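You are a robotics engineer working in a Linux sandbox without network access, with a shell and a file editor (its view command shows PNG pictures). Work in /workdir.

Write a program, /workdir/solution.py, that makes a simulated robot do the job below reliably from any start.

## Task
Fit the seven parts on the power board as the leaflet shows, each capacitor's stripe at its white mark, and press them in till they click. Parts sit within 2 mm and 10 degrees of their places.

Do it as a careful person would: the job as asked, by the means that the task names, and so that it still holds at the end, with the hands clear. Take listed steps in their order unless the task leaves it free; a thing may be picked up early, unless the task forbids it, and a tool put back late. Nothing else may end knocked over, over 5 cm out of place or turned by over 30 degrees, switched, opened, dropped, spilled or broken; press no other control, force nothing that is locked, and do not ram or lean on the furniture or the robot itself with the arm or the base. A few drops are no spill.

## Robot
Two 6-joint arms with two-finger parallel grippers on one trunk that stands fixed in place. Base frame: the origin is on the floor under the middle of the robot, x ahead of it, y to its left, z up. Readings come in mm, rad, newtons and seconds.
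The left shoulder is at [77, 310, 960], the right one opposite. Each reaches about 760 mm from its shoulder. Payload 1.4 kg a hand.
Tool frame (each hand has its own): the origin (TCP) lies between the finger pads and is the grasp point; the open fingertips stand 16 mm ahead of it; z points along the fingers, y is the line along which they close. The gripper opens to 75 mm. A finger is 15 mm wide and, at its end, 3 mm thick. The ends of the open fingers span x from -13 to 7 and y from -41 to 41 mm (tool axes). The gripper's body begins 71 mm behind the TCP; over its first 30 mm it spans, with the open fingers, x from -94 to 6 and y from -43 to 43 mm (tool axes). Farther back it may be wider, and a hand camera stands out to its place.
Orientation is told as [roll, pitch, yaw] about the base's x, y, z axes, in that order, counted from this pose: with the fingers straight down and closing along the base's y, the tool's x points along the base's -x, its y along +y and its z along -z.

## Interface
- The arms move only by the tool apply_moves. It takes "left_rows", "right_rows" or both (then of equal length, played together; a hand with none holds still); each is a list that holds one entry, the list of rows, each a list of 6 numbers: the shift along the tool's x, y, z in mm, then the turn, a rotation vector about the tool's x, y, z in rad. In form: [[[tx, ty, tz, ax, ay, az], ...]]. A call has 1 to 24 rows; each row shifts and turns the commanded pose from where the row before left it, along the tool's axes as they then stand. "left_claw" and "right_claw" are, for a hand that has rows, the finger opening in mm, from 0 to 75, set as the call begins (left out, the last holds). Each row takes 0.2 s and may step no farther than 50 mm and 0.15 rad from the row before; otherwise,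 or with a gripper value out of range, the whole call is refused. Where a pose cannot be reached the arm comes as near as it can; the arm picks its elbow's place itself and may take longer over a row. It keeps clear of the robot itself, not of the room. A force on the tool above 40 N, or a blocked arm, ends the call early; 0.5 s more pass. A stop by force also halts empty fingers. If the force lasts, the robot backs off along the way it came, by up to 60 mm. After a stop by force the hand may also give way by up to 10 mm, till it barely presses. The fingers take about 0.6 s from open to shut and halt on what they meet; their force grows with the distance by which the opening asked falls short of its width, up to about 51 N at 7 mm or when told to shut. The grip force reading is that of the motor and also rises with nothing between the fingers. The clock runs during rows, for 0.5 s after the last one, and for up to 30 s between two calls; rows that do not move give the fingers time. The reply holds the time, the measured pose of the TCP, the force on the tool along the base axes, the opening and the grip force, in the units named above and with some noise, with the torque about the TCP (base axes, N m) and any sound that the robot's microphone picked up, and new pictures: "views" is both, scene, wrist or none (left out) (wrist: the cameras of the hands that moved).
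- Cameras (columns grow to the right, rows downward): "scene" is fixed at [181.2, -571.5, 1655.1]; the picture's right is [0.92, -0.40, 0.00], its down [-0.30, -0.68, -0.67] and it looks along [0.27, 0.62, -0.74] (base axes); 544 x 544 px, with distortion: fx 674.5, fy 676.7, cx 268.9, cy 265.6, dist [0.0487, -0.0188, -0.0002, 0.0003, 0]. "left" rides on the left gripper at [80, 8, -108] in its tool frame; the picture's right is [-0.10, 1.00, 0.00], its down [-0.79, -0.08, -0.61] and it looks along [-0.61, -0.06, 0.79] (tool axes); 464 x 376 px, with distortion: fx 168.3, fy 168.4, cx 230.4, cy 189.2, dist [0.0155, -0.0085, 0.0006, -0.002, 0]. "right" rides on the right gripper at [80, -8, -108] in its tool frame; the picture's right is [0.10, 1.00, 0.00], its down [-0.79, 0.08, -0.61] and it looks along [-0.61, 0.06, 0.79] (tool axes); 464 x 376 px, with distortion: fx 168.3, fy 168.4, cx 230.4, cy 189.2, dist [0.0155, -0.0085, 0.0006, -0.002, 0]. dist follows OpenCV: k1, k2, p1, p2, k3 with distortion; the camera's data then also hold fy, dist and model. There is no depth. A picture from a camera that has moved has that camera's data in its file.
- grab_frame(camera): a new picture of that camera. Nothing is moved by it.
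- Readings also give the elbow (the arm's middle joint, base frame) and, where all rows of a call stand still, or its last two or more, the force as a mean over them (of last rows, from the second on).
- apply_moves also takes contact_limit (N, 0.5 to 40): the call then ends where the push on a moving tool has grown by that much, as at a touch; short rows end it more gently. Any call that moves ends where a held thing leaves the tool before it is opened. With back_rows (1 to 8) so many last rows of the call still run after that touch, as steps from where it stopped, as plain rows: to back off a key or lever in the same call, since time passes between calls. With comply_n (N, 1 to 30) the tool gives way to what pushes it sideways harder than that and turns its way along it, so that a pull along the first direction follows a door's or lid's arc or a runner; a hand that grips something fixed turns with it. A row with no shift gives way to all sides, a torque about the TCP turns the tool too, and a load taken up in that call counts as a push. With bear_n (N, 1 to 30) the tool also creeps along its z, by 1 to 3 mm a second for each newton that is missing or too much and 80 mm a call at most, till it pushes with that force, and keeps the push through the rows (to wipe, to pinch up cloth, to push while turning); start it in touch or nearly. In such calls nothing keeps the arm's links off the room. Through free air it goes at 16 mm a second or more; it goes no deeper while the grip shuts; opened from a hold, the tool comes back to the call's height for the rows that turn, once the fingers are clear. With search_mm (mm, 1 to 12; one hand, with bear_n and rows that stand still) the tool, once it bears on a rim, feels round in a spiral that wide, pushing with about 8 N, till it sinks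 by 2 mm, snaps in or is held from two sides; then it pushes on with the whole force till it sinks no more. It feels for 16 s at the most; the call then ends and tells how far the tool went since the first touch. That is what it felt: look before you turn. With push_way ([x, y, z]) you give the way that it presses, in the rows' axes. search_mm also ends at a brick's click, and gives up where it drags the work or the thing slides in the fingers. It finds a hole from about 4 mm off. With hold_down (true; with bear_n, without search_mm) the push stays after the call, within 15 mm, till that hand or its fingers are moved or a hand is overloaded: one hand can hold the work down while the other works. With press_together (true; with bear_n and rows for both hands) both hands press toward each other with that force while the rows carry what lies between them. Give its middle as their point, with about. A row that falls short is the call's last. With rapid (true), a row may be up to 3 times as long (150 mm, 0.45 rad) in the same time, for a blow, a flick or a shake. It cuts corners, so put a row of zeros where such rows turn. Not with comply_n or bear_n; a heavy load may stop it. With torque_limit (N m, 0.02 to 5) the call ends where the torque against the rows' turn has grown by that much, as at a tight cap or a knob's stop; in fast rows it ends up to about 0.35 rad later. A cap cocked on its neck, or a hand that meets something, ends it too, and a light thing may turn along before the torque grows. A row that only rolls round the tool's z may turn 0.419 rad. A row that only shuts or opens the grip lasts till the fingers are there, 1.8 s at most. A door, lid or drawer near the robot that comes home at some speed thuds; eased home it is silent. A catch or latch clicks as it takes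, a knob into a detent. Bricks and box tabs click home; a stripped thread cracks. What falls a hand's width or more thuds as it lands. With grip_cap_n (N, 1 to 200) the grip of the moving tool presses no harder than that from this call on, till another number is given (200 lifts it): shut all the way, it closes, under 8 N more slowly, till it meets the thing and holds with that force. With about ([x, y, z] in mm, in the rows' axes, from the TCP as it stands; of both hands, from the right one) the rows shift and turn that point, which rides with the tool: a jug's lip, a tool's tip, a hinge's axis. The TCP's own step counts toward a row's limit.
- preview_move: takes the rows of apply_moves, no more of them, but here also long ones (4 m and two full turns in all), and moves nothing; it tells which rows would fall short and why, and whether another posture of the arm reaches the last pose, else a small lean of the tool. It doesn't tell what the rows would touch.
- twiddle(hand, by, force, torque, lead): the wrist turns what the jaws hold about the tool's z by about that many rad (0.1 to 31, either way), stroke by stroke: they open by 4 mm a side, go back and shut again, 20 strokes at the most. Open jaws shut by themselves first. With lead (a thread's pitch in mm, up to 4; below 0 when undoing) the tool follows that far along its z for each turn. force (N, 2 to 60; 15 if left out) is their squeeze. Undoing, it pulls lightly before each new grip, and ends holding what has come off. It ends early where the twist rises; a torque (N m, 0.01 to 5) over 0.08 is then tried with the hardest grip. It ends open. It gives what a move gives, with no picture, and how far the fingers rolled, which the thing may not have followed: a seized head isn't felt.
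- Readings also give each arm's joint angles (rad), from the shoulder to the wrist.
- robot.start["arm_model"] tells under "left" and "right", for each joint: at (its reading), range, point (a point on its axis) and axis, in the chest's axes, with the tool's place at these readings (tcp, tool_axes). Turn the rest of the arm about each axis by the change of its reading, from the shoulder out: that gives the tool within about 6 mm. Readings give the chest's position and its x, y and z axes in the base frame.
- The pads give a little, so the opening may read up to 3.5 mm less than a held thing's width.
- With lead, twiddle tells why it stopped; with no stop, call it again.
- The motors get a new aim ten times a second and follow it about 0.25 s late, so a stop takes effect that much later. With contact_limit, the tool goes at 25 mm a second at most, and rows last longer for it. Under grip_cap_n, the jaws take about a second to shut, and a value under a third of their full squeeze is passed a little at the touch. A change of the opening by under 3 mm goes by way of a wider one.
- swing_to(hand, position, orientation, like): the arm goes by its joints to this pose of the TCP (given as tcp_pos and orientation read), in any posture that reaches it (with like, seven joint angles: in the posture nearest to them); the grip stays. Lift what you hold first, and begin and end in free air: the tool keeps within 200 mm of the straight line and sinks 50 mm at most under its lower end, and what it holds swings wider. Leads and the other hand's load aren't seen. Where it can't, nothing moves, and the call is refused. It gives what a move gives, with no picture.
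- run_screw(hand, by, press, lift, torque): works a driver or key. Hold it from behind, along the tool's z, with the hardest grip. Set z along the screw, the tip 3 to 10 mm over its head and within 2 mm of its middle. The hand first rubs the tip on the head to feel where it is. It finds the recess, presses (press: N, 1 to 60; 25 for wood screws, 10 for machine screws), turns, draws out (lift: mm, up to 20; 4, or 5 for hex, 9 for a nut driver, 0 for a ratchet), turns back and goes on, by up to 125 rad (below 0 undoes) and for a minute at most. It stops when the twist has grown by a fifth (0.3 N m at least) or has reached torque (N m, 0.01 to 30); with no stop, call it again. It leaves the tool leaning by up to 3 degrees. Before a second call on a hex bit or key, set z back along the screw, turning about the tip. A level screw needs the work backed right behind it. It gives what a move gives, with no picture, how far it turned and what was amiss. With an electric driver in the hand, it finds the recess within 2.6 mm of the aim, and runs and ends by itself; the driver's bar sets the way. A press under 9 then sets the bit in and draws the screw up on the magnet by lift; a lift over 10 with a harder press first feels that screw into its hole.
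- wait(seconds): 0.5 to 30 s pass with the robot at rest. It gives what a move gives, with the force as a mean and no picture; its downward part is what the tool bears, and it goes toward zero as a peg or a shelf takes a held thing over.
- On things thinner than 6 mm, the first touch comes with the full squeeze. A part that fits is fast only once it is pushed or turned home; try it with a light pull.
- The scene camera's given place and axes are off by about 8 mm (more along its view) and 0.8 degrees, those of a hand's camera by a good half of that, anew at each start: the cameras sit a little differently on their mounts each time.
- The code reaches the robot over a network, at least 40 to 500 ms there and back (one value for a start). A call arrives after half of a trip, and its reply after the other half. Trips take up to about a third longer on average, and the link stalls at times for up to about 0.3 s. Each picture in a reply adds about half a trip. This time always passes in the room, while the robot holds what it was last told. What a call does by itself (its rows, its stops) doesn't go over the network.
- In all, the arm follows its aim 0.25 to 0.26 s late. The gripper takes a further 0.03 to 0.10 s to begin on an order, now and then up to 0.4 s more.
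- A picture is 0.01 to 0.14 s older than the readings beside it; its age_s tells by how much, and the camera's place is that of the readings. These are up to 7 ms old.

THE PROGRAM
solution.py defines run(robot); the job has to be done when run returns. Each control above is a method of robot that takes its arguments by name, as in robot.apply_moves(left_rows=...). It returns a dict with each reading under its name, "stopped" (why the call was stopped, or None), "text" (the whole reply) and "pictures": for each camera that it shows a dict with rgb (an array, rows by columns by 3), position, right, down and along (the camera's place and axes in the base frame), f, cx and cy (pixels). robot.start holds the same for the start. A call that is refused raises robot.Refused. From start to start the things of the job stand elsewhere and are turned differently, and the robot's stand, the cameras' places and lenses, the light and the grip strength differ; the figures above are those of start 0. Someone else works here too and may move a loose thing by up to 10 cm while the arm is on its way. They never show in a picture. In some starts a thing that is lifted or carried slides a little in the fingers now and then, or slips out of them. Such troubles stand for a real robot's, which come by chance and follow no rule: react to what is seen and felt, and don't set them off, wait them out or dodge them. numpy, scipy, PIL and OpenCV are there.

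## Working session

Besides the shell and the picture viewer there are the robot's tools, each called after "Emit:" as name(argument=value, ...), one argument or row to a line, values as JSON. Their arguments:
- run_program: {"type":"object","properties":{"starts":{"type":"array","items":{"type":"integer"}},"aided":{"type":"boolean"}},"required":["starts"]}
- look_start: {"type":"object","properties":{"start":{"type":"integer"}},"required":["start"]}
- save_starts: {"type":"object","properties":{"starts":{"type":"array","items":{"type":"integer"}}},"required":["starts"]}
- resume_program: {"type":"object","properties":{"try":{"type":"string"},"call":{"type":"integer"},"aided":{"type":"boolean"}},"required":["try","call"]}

Start 0 reads:
clock: 0.0
left_tcp_pos: [274.5, 451.4, 983.4]
left_orientation: [0.009, 0.002, 0.003]
left_ft_force: [0.5, -0.3, -0.8]
left_moment: [0.03, 0.0, 0.01]
left_grip_width: 75.0
left_gripper_force: 0.0
left_joint angles: [-0.525, 0.101, 0.0, 1.705, 1.332, 1.58, -0.522]
left_elbow: [101.8, 323.0, 1222.1]
right_tcp_pos: [252.9, -476.8, 983.3]
right_orientation: [-0.014, 0.0, -0.005]
right_ft_force: [-0.4, 0.5, 0.6]
right_moment: [0.03, 0.01, -0.02]
right_grip_width: 74.7
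right_gripper_force: 0.1
right_joint angles: [-0.635, 0.082, 0.0, 1.726, 1.325, 1.581, -0.63]
right_elbow: [93.7, -324.2, 1224.7]
chest position: [-0.1, -0.0, 960.0]
chest axes: [[1.0, 0.0004, 0.0], [-0.0004, 1.0, 0.0], [0.0, 0.0, 1.0]]
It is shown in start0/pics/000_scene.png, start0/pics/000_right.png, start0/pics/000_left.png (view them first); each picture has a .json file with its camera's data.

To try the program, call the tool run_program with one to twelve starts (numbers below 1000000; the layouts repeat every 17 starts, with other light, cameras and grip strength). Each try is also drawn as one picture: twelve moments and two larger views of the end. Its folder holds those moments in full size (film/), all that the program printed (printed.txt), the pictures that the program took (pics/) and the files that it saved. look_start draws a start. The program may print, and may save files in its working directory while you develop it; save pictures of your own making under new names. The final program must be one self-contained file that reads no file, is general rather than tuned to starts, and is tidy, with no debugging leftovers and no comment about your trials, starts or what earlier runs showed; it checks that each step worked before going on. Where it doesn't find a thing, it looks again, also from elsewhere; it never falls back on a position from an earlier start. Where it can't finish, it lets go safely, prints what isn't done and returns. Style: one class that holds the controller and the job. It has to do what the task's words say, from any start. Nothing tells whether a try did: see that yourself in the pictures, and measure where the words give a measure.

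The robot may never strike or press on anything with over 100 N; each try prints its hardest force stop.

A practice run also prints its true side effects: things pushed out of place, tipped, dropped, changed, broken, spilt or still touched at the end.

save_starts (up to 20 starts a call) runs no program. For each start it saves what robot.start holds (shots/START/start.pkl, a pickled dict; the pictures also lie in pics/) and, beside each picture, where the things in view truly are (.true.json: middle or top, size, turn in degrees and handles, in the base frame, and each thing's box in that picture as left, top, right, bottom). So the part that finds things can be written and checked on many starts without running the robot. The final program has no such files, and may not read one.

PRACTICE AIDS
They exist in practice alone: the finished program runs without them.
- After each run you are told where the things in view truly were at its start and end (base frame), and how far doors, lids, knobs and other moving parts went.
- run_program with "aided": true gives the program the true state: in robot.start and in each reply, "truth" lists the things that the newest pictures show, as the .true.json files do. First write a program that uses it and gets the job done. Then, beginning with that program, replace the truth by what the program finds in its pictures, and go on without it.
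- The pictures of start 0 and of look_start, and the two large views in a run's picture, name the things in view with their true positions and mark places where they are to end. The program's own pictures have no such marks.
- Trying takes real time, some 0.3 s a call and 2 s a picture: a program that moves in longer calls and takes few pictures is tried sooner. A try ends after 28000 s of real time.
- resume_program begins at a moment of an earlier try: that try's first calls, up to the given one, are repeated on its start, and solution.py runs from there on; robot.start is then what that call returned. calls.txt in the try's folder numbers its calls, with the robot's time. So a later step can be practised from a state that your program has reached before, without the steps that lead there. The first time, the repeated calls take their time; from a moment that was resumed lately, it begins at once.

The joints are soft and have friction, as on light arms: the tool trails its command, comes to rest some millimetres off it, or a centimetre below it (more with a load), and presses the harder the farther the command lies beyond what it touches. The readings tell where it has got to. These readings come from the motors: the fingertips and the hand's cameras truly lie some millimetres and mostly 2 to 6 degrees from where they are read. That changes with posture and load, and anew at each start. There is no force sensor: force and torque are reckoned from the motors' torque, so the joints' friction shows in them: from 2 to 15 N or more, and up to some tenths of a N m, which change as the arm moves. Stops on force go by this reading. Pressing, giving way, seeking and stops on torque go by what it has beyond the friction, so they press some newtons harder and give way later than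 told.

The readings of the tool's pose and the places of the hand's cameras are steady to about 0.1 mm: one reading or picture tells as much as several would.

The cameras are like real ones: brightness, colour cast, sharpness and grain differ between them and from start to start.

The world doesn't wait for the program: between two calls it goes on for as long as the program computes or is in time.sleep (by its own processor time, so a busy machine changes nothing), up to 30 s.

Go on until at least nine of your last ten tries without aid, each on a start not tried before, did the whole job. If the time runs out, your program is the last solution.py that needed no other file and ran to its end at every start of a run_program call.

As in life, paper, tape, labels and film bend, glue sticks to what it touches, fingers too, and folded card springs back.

```bash
cd /workdir; ls -laR . | head -50; nproc; free -g; python3 -V; pip list 2>/dev/null
```

```text
.:
total 16
drwxr-xr-x  4 agent agent 4096 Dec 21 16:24 .
drwxr-xr-x 22 root  root  4096 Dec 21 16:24 ..
drwxr-xr-x  2 agent agent 4096 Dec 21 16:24 pics
drwxr-xr-x  3 agent agent 4096 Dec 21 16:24 start0

./pics:
total 8
drwxr-xr-x 2 agent agent 4096 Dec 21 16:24 .
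drwxr-xr-x 4 agent agent 4096 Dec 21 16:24 ..

./start0:
total 12
drwxr-xr-x 3 agent agent 4096 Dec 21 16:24 .
drwxr-xr-x 4 agent agent 4096 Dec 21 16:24 ..
drwxr-xr-x 2 agent agent 4096 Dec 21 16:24 pics

./start0/pics:
total 880
drwxr-xr-x 2 agent agent   4096 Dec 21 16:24 .
drwxr-xr-x 3 agent agent   4096 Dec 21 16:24 ..
-rw-r--r-- 1 agent agent    275 Jan  1  1970 000_left.json
-rw-r--r-- 1 agent agent 225100 Jan  1  1970 000_left.png
-rw-r--r-- 1 agent agent    272 Jan  1  1970 000_right.json
-rw-r--r-- 1 agent agent 219506 Jan  1  1970 000_right.png
-rw-r--r-- 1 agent agent    275 Jan  1  1970 000_scene.json
-rw-r--r-- 1 agent agent 430607 Jan  1  1970 000_scene.png
2
               total        used        free      shared  buff/cache   available
Mem:               3           0           3           0           0           3
Swap:              0           0           0
Python 3.13.15
```

View /workdir/start0/pics/000_scene.png

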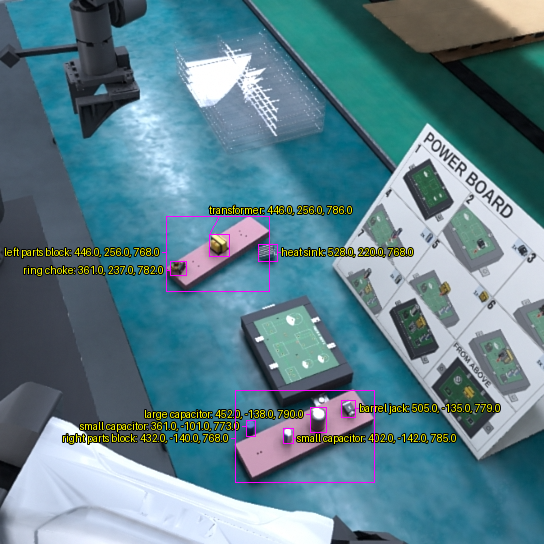

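View /workdir/start0/pics/000_right.png

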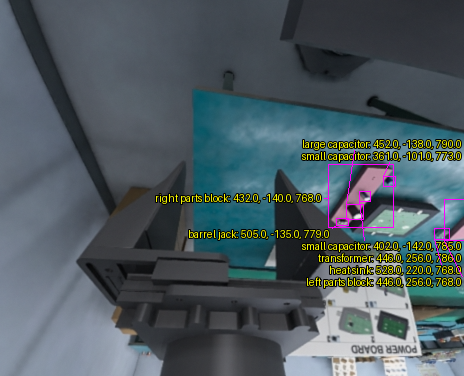

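View /workdir/start0/pics/000_left.png

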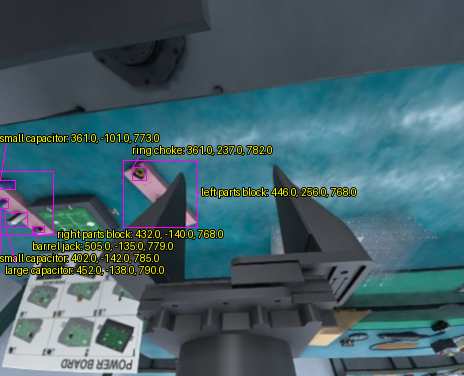

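Emit:
save_starts(
  starts=[0,1,2,3,4,5,6,7,8,9,10,11,12,13,14,15,16],
)

```text
shots/0: start.pkl, pics/000_scene.true.json, pics/000_right.true.json, pics/000_left.true.json
shots/1: start.pkl, pics/000_scene.true.json, pics/000_right.true.json, pics/000_left.true.json
shots/2: start.pkl, pics/000_scene.true.json, pics/000_right.true.json, pics/000_left.true.json
shots/3: start.pkl, pics/000_scene.true.json, pics/000_right.true.json, pics/000_left.true.json
shots/4: start.pkl, pics/000_scene.true.json, pics/000_right.true.json, pics/000_left.true.json
shots/5: start.pkl, pics/000_scene.true.json, pics/000_right.true.json, pics/000_left.true.json
shots/6: start.pkl, pics/000_scene.true.json, pics/000_right.true.json, pics/000_left.true.json
shots/7: start.pkl, pics/000_scene.true.json, pics/000_right.true.json, pics/000_left.true.json
shots/8: start.pkl, pics/000_scene.true.json, pics/000_right.true.json, pics/000_left.true.json
shots/9: start.pkl, pics/000_scene.true.json, pics/000_right.true.json, pics/000_left.true.json
shots/10: start.pkl, pics/000_scene.true.json, pics/000_right.true.json, pics/000_left.true.json
shots/11: start.pkl, pics/000_scene.true.json, pics/000_right.true.json, pics/000_left.true.json
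shots/12: start.pkl, pics/000_scene.true.json, pics/000_right.true.json, pics/000_left.true.json
shots/13: start.pkl, pics/000_scene.true.json, pics/000_right.true.json, pics/000_left.true.json
shots/14: start.pkl, pics/000_scene.true.json, pics/000_right.true.json, pics/000_left.true.json
shots/15: start.pkl, pics/000_scene.true.json, pics/000_right.true.json, pics/000_left.true.json
shots/16: start.pkl, pics/000_scene.true.json, pics/000_right.true.json, pics/000_left.true.json
```

```bash
cd /workdir; cat start0/pics/*.json; python3 -c "
import numpy, scipy, cv2, PIL
print(numpy.__version__, scipy.__version__, cv2.__version__, PIL.__version__)"; which gcc g++ cc clang; python3 -c "import matplotlib" ; python3 -c "import mujoco"; python3 -c "import numba"; python3 -c "import torch"; python3 -c "import sklearn"
```

```text
{"position": [195.2, 457.7, 1091.7], "right": [0.0949, 0.9954, 0.0091], "down": [0.7877, -0.0807, 0.6108], "along": [0.6087, -0.0508, -0.7917], "f": 168.3, "cx": 230.4, "cy": 189.2, "fy": 168.4, "dist": [0.0155, -0.0085, 0.0006, -0.002, 0], "model": "radial", "age_s": 0.044}{"position": [174.1, -483.0, 1091.6], "right": [-0.091, 0.9958, -0.0135], "down": [0.7872, 0.0803, 0.6115], "along": [0.61, 0.045, -0.7911], "f": 168.3, "cx": 230.4, "cy": 189.2, "fy": 168.4, "dist": [0.0155, -0.0085, 0.0006, -0.002, 0], "model": "radial", "age_s": 0.048}{"position": [181.2, -571.5, 1655.1], "right": [0.9161, -0.4009, 0.0], "down": [-0.2966, -0.6779, -0.6727], "along": [0.2697, 0.6163, -0.7399], "f": 674.5, "cx": 268.9, "cy": 265.6, "fy": 676.7, "dist": [0.0487, -0.0188, -0.0002, 0.0003, 0], "model": "radial", "age_s": 0.04}2.3.5 1.16.1 4.12.0 12.3.0which: no gcc in (/usr/local/sbin:/usr/local/bin:/usr/sbin:/usr/bin:/sbin:/bin)
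which: no g++ in (/usr/local/sbin:/usr/local/bin:/usr/sbin:/usr/bin:/sbin:/bin)
which: no cc in (/usr/local/sbin:/usr/local/bin:/usr/sbin:/usr/bin:/sbin:/bin)
which: no clang in (/usr/local/sbin:/usr/local/bin:/usr/sbin:/usr/bin:/sbin:/bin)
Traceback (most recent call last):
  File "<string>", line 1, in <module>
    import matplotlib
ModuleNotFoundError: No module named 'matplotlib'
Traceback (most recent call last):
  File "<string>", line 1, in <module>
    import numba
ModuleNotFoundError: No module named 'numba'
Traceback (most recent call last):
  File "<string>", line 1, in <module>
    import torch
ModuleNotFoundError: No module named 'torch'
Traceback (most recent call last):
  File "<string>", line 1, in <module>
    import sklearn
ModuleNotFoundError: No module named 'sklearn'
```

```bash
cd /workdir; ls -R shots/0; python3 - <<'E'
import pickle,json
s=pickle.load(open('shots/0/start.pkl','rb'))
for k,v in s.items():
    if k=='pictures':
        for c,p in v.items(): print(c,{a:(b.shape if a=='rgb' else b) for a,b in p.items()})
    else: print(k,':',v)
print(open('shots/0/pics/000_scene.true.json').read())
E
```

```text
shots/0:
pics
start.pkl

shots/0/pics:
000_left.json
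000_left.png
000_left.true.json
000_right.json
000_right.png
000_right.true.json
000_scene.json
000_scene.png
000_scene.true.json
stopped : None
text : clock: 0.0
left_tcp_pos: [274.5, 451.4, 983.4]
left_orientation: [0.009, 0.002, 0.003]
left_ft_force: [0.5, -0.3, -0.8]
left_moment: [0.03, 0.0, 0.01]
left_grip_width: 75.0
left_gripper_force: 0.0
left_joint angles: [-0.525, 0.101, 0.0, 1.705, 1.332, 1.58, -0.522]
left_elbow: [101.8, 323.0, 1222.1]
right_tcp_pos: [252.9, -476.8, 983.3]
right_orientation: [-0.014, 0.0, -0.005]
right_ft_force: [-0.4, 0.5, 0.6]
right_moment: [0.03, 0.01, -0.02]
right_grip_width: 74.7
right_gripper_force: 0.1
right_joint angles: [-0.635, 0.082, 0.0, 1.726, 1.325, 1.581, -0.63]
right_elbow: [93.7, -324.2, 1224.7]
chest position: [-0.1, -0.0, 960.0]
chest axes: [[1.0, 0.0004, 0.0], [-0.0004, 1.0, 0.0], [0.0, 0.0, 1.0]]
clock : 0.0
left_tcp_pos : [274.5, 451.4, 983.4]
left_orientation : [0.009, 0.002, 0.003]
left_ft_force : [0.5, -0.3, -0.8]
left_moment : [0.03, 0.0, 0.01]
left_grip_width : 75.0
left_gripper_force : 0.0
left_joint angles : [-0.525, 0.101, 0.0, 1.705, 1.332, 1.58, -0.522]
left_elbow : [101.8, 323.0, 1222.1]
right_tcp_pos : [252.9, -476.8, 983.3]
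right_orientation : [-0.014, 0.0, -0.005]
right_ft_force : [-0.4, 0.5, 0.6]
right_moment : [0.03, 0.01, -0.02]
right_grip_width : 74.7
right_gripper_force : 0.1
right_joint angles : [-0.635, 0.082, 0.0, 1.726, 1.325, 1.581, -0.63]
right_elbow : [93.7, -324.2, 1224.7]
chest position : [-0.1, -0.0, 960.0]
chest axes : [[1.0, 0.0004, 0.0], [-0.0004, 1.0, 0.0], [0.0, 0.0, 1.0]]
scene {'position': array([ 181.2, -571.5, 1655.1]), 'right': array([ 0.9161, -0.4009,  0.    ]), 'down': array([-0.2966, -0.6779, -0.6727]), 'along': array([ 0.2697,  0.6163, -0.7399]), 'f': 674.5, 'cx': 268.9, 'cy': 265.6, 'fy': 676.7, 'dist': array([ 0.0487, -0.0188, -0.0002,  0.0003,  0.    ]), 'model': 'radial', 'age_s': 0.04, 'rgb': (544, 544, 3)}
right {'position': array([ 174.1, -483. , 1091.6]), 'right': array([-0.091 ,  0.9958, -0.0135]), 'down': array([0.7872, 0.0803, 0.6115]), 'along': array([ 0.61  ,  0.045 , -0.7911]), 'f': 168.3, 'cx': 230.4, 'cy': 189.2, 'fy': 168.4, 'dist': array([ 0.0155, -0.0085,  0.0006, -0.002 ,  0.    ]), 'model': 'radial', 'age_s': 0.048, 'rgb': (376, 464, 3)}
left {'position': array([ 195.2,  457.7, 1091.7]), 'right': array([0.0949, 0.9954, 0.0091]), 'down': array([ 0.7877, -0.0807,  0.6108]), 'along': array([ 0.6087, -0.0508, -0.7917]), 'f': 168.3, 'cx': 230.4, 'cy': 189.2, 'fy': 168.4, 'dist': array([ 0.0155, -0.0085,  0.0006, -0.002 ,  0.    ]), 'model': 'radial', 'age_s': 0.044, 'rgb': (376, 464, 3)}
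arm_model : {'left': {'at': [-0.52534, 0.10123, 0.0, 1.70571, 1.33099, 1.57952, -0.52238], 'range': [[-2.58309, 3.01942], [-1.53589, 2.05949], [0.0, 0.0], [0.03491, 3.05433], [-1.53589, 1.53589], [0.03491, 3.10669], [-2.05949, 2.05949]], 'point': [[60.0, 300.0, -40.9], [77.3, 310.0, 0.0], [77.3, 310.0, 0.0], [100.4, 323.4, 262.6], [318.7, 449.9, 263.7], [353.0, 469.8, 189.8], [318.8, 450.4, 154.4]], 'axis': [[0.0, 0.0, -1.0], [-0.5014, 0.8652, 0.0], [0.0, 0.0, 0.0], [-0.5014, 0.8652, 0.0], [-0.5014, 0.8652, 0.0], [0.8652, 0.5014, 0.0036], [0.0013, -0.0093, 1.0]], 'slides': [False, False, False, False, False, False, False], 'tcp': [274.7, 451.4, 23.4], 'tool_axes': [[-1.0, -0.003, 0.0012], [-0.0029, 1.0, 0.0093], [-0.0013, 0.0093, -1.0]]}, 'right': {'at': [-0.63617, 0.08238, 0.0, 1.72578, 1.3254, 1.58162, -0.62989], 'range': [[-2.58309, 3.01942], [-1.53589, 2.05949], [0.0, 0.0], [0.03491, 3.05433], [-1.53589, 1.53589], [0.03491, 3.10669], [-2.05949, 2.05949]], 'point': [[60.0, -300.0, -40.9], [76.1, -311.9, 0.0], [76.1, -311.9, 0.0], [93.6, -324.8, 263.1], [296.5, -474.6, 263.8], [328.7, -498.5, 190.2], [296.9, -475.5, 154.5]], 'axis': [[0.0, 0.0, 1.0], [0.5941, 0.8044, 0.0], [0.0, 0.0, 0.0], [0.5941, 0.8044, 0.0], [0.5941, 0.8044, 0.0], [-0.8044, 0.5941, -0.0081], [0.0001, -0.0136, -0.9999]], 'slides': [False, False, False, False, False, False, False], 'tcp': [252.9, -477.0, 23.5], 'tool_axes': [[-1.0, 0.0063, -0.0002], [0.0063, 0.9999, -0.0136], [0.0001, -0.0136, -0.9999]]}}
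{"time_s": 0.0, "things": [{"name": "barrel jack", "centre": [505.0, -135.0, 779.0], "size": [22.0, 13.0, 16.0], "yaw": -86.0, "tilt": 0, "foot_top_z": [771.0, 787.0], "box": [341, 400, 355, 417]}, {"name": "ring choke", "centre": [361.0, 237.0, 782.0], "size": [22.0, 14.0, 29.0], "yaw": 45.0, "tilt": 95, "foot_top_z": [774.0, 791.0], "box": [170, 261, 186, 275]}, {"name": "small capacitor", "centre": [361.0, -101.0, 773.0], "size": [13.0, 13.0, 26.0], "yaw": -94.0, "tilt": 180, "foot_top_z": [760.0, 786.0], "box": [246, 420, 255, 436]}, {"name": "small capacitor", "centre": [402.0, -142.0, 785.0], "size": [13.0, 13.0, 26.0], "yaw": 4.0, "tilt": 0, "foot_top_z": [771.0, 798.0], "box": [283, 428, 293, 443]}, {"name": "transformer", "centre": [446.0, 256.0, 786.0], "size": [30.0, 26.0, 30.0], "yaw": -70.0, "tilt": 0, "foot_top_z": [771.0, 801.0], "box": [209, 234, 229, 256]}, {"name": "heat sink", "centre": [528.0, 220.0, 768.0], "size": [24.0, 15.0, 32.0], "yaw": -111.0, "tilt": 108, "foot_top_z": [756.0, 780.0], "box": [258, 244, 277, 261]}, {"name": "large capacitor", "centre": [452.0, -138.0, 790.0], "size": [22.0, 22.0, 36.0], "yaw": -176.0, "tilt": 0, "foot_top_z": [771.0, 808.0], "box": [310, 407, 326, 432]}, {"name": "left parts block", "centre": [446.0, 256.0, 768.0], "size": [56.0, 200.0, 16.0], "yaw": -70.0, "tilt": 0, "foot_top_z": [760.0, 776.0], "box": [166, 216, 269, 291]}, {"name": "right parts block", "centre": [432.0, -140.0, 768.0], "size": [56.0, 200.0, 16.0], "yaw": -86.0, "tilt": 0, "foot_top_z": [760.0, 776.0], "box": [235, 390, 374, 482]}]}
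```

```bash
cd /workdir; python3 - <<'E'
import pickle,json,cv2,numpy as np
ims=[]
for i in range(17):
    s=pickle.load(open(f'shots/{i}/start.pkl','rb'))
    ims.append(s['pictures']['scene']['rgb'][:,:,::-1])
    p=s['pictures']['scene']
    print(i,p['rgb'].shape,p['position'],p['along'],p['f'],s['left_tcp_pos'],s['right_tcp_pos'],s['chest position'] if 'chest position' in s else '')
ims.append(ims[0]*0)
for j in range(3):
    cv2.imwrite(f'pics/m{j}.png',np.vstack([np.hstack(ims[6*j:6*j+3]),np.hstack(ims[6*j+3:6*j+6])]))
E
```

```text
0 (544, 544, 3) [ 181.2 -571.5 1655.1] [ 0.2697  0.6163 -0.7399] 674.5 [274.5, 451.4, 983.4] [252.9, -476.8, 983.3] [-0.1, -0.0, 960.0]
1 (544, 544, 3) [ -72.1  787.5 1812.8] [ 0.3087 -0.6279 -0.7145] 734.1 [295.1, 412.7, 1012.4] [311.7, -241.5, 1021.2] [-0.2, 0.1, 959.8]
2 (544, 544, 3) [ -114.7 -1257.3  1756.1] [ 0.3784  0.7545 -0.5362] 734.1 [294.9, 409.2, 983.1] [303.2, -252.4, 985.7] [0.3, -0.0, 960.1]
3 (544, 544, 3) [ 270.3 -734.1 1524.1] [ 0.1028  0.7739 -0.6249] 734.1 [256.3, 91.2, 1020.1] [254.0, -474.8, 983.4] [0.1, 0.1, 960.1]
4 (544, 544, 3) [  33.3  603.1 1335.5] [ 0.4982 -0.6655 -0.5558] 631.2 [262.6, 71.9, 1019.7] [335.9, -206.5, 985.7] [0.2, 0.2, 959.9]
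5 (544, 544, 3) [ 222.6  574.4 1583.4] [ 0.2753 -0.5723 -0.7724] 734.1 [259.4, 83.0, 986.4] [260.5, -469.5, 988.5] [-0.1, -0.1, 960.0]
6 (544, 544, 3) [  56.9  349.5 2010.3] [ 0.2728 -0.3074 -0.9116] 734.1 [310.9, 126.3, 985.5] [295.1, -157.3, 1014.1] [-0.1, 0.0, 960.2]
7 (544, 544, 3) [ 288.7  731.8 1403.6] [ 0.1174 -0.7925 -0.5985] 610.9 [260.8, 82.3, 985.9] [295.2, -153.0, 1018.1] [-0.1, -0.1, 960.0]
8 (544, 544, 3) [ 103.1 -127.4 1721.1] [ 0.2184  0.1521 -0.9639] 531.3 [293.0, 414.4, 983.7] [333.3, -272.6, 985.8] [-0.1, 0.0, 960.1]
9 (544, 544, 3) [  70.7 -722.7 1784.8] [ 0.3204  0.6027 -0.7309] 734.1 [289.7, 418.0, 983.4] [306.5, -249.0, 985.6] [-0.2, -0.0, 960.0]
10 (544, 544, 3) [  56.6 -158.5 1771.9] [ 0.2447  0.1717 -0.9543] 575.9 [272.1, 36.8, 987.0] [232.3, -496.0, 983.6] [-0.2, 0.1, 959.9]
11 (544, 544, 3) [  93.6 -738.5 1946.8] [ 0.2328  0.5083 -0.8291] 734.1 [277.6, 445.5, 984.7] [248.0, -479.8, 983.1] [0.1, -0.0, 959.8]
12 (544, 544, 3) [ 288.1  752.4 1135.1] [ 0.0821 -0.9591 -0.2707] 635.9 [274.3, 9.3, 987.6] [253.6, -299.9, 985.0] [0.1, 0.1, 959.9]
13 (544, 544, 3) [  90.3  999.9 1588.3] [ 0.2858 -0.7662 -0.5755] 734.1 [264.1, 75.3, 986.2] [251.5, -477.3, 983.4] [0.1, 0.1, 960.0]
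14 (544, 544, 3) [ 121.1 -765.2 1196.1] [ 0.3841  0.8675 -0.316 ] 661.1 [266.6, 66.8, 986.3] [278.6, -182.2, 1028.6] [0.2, 0.0, 959.9]
15 (544, 544, 3) [ 262.7  633.  1525.1] [ 0.2034 -0.6519 -0.7305] 577.8 [262.5, 81.1, 986.1] [238.3, -485.3, 1005.3] [0.0, 0.2, 960.0]
16 (544, 544, 3) [ 250.4 -508.7 1628.5] [ 0.2568  0.5158 -0.8173] 626.6 [298.5, 407.7, 982.3] [303.8, -251.5, 1017.8] [-0.0, -0.2, 960.0]
```

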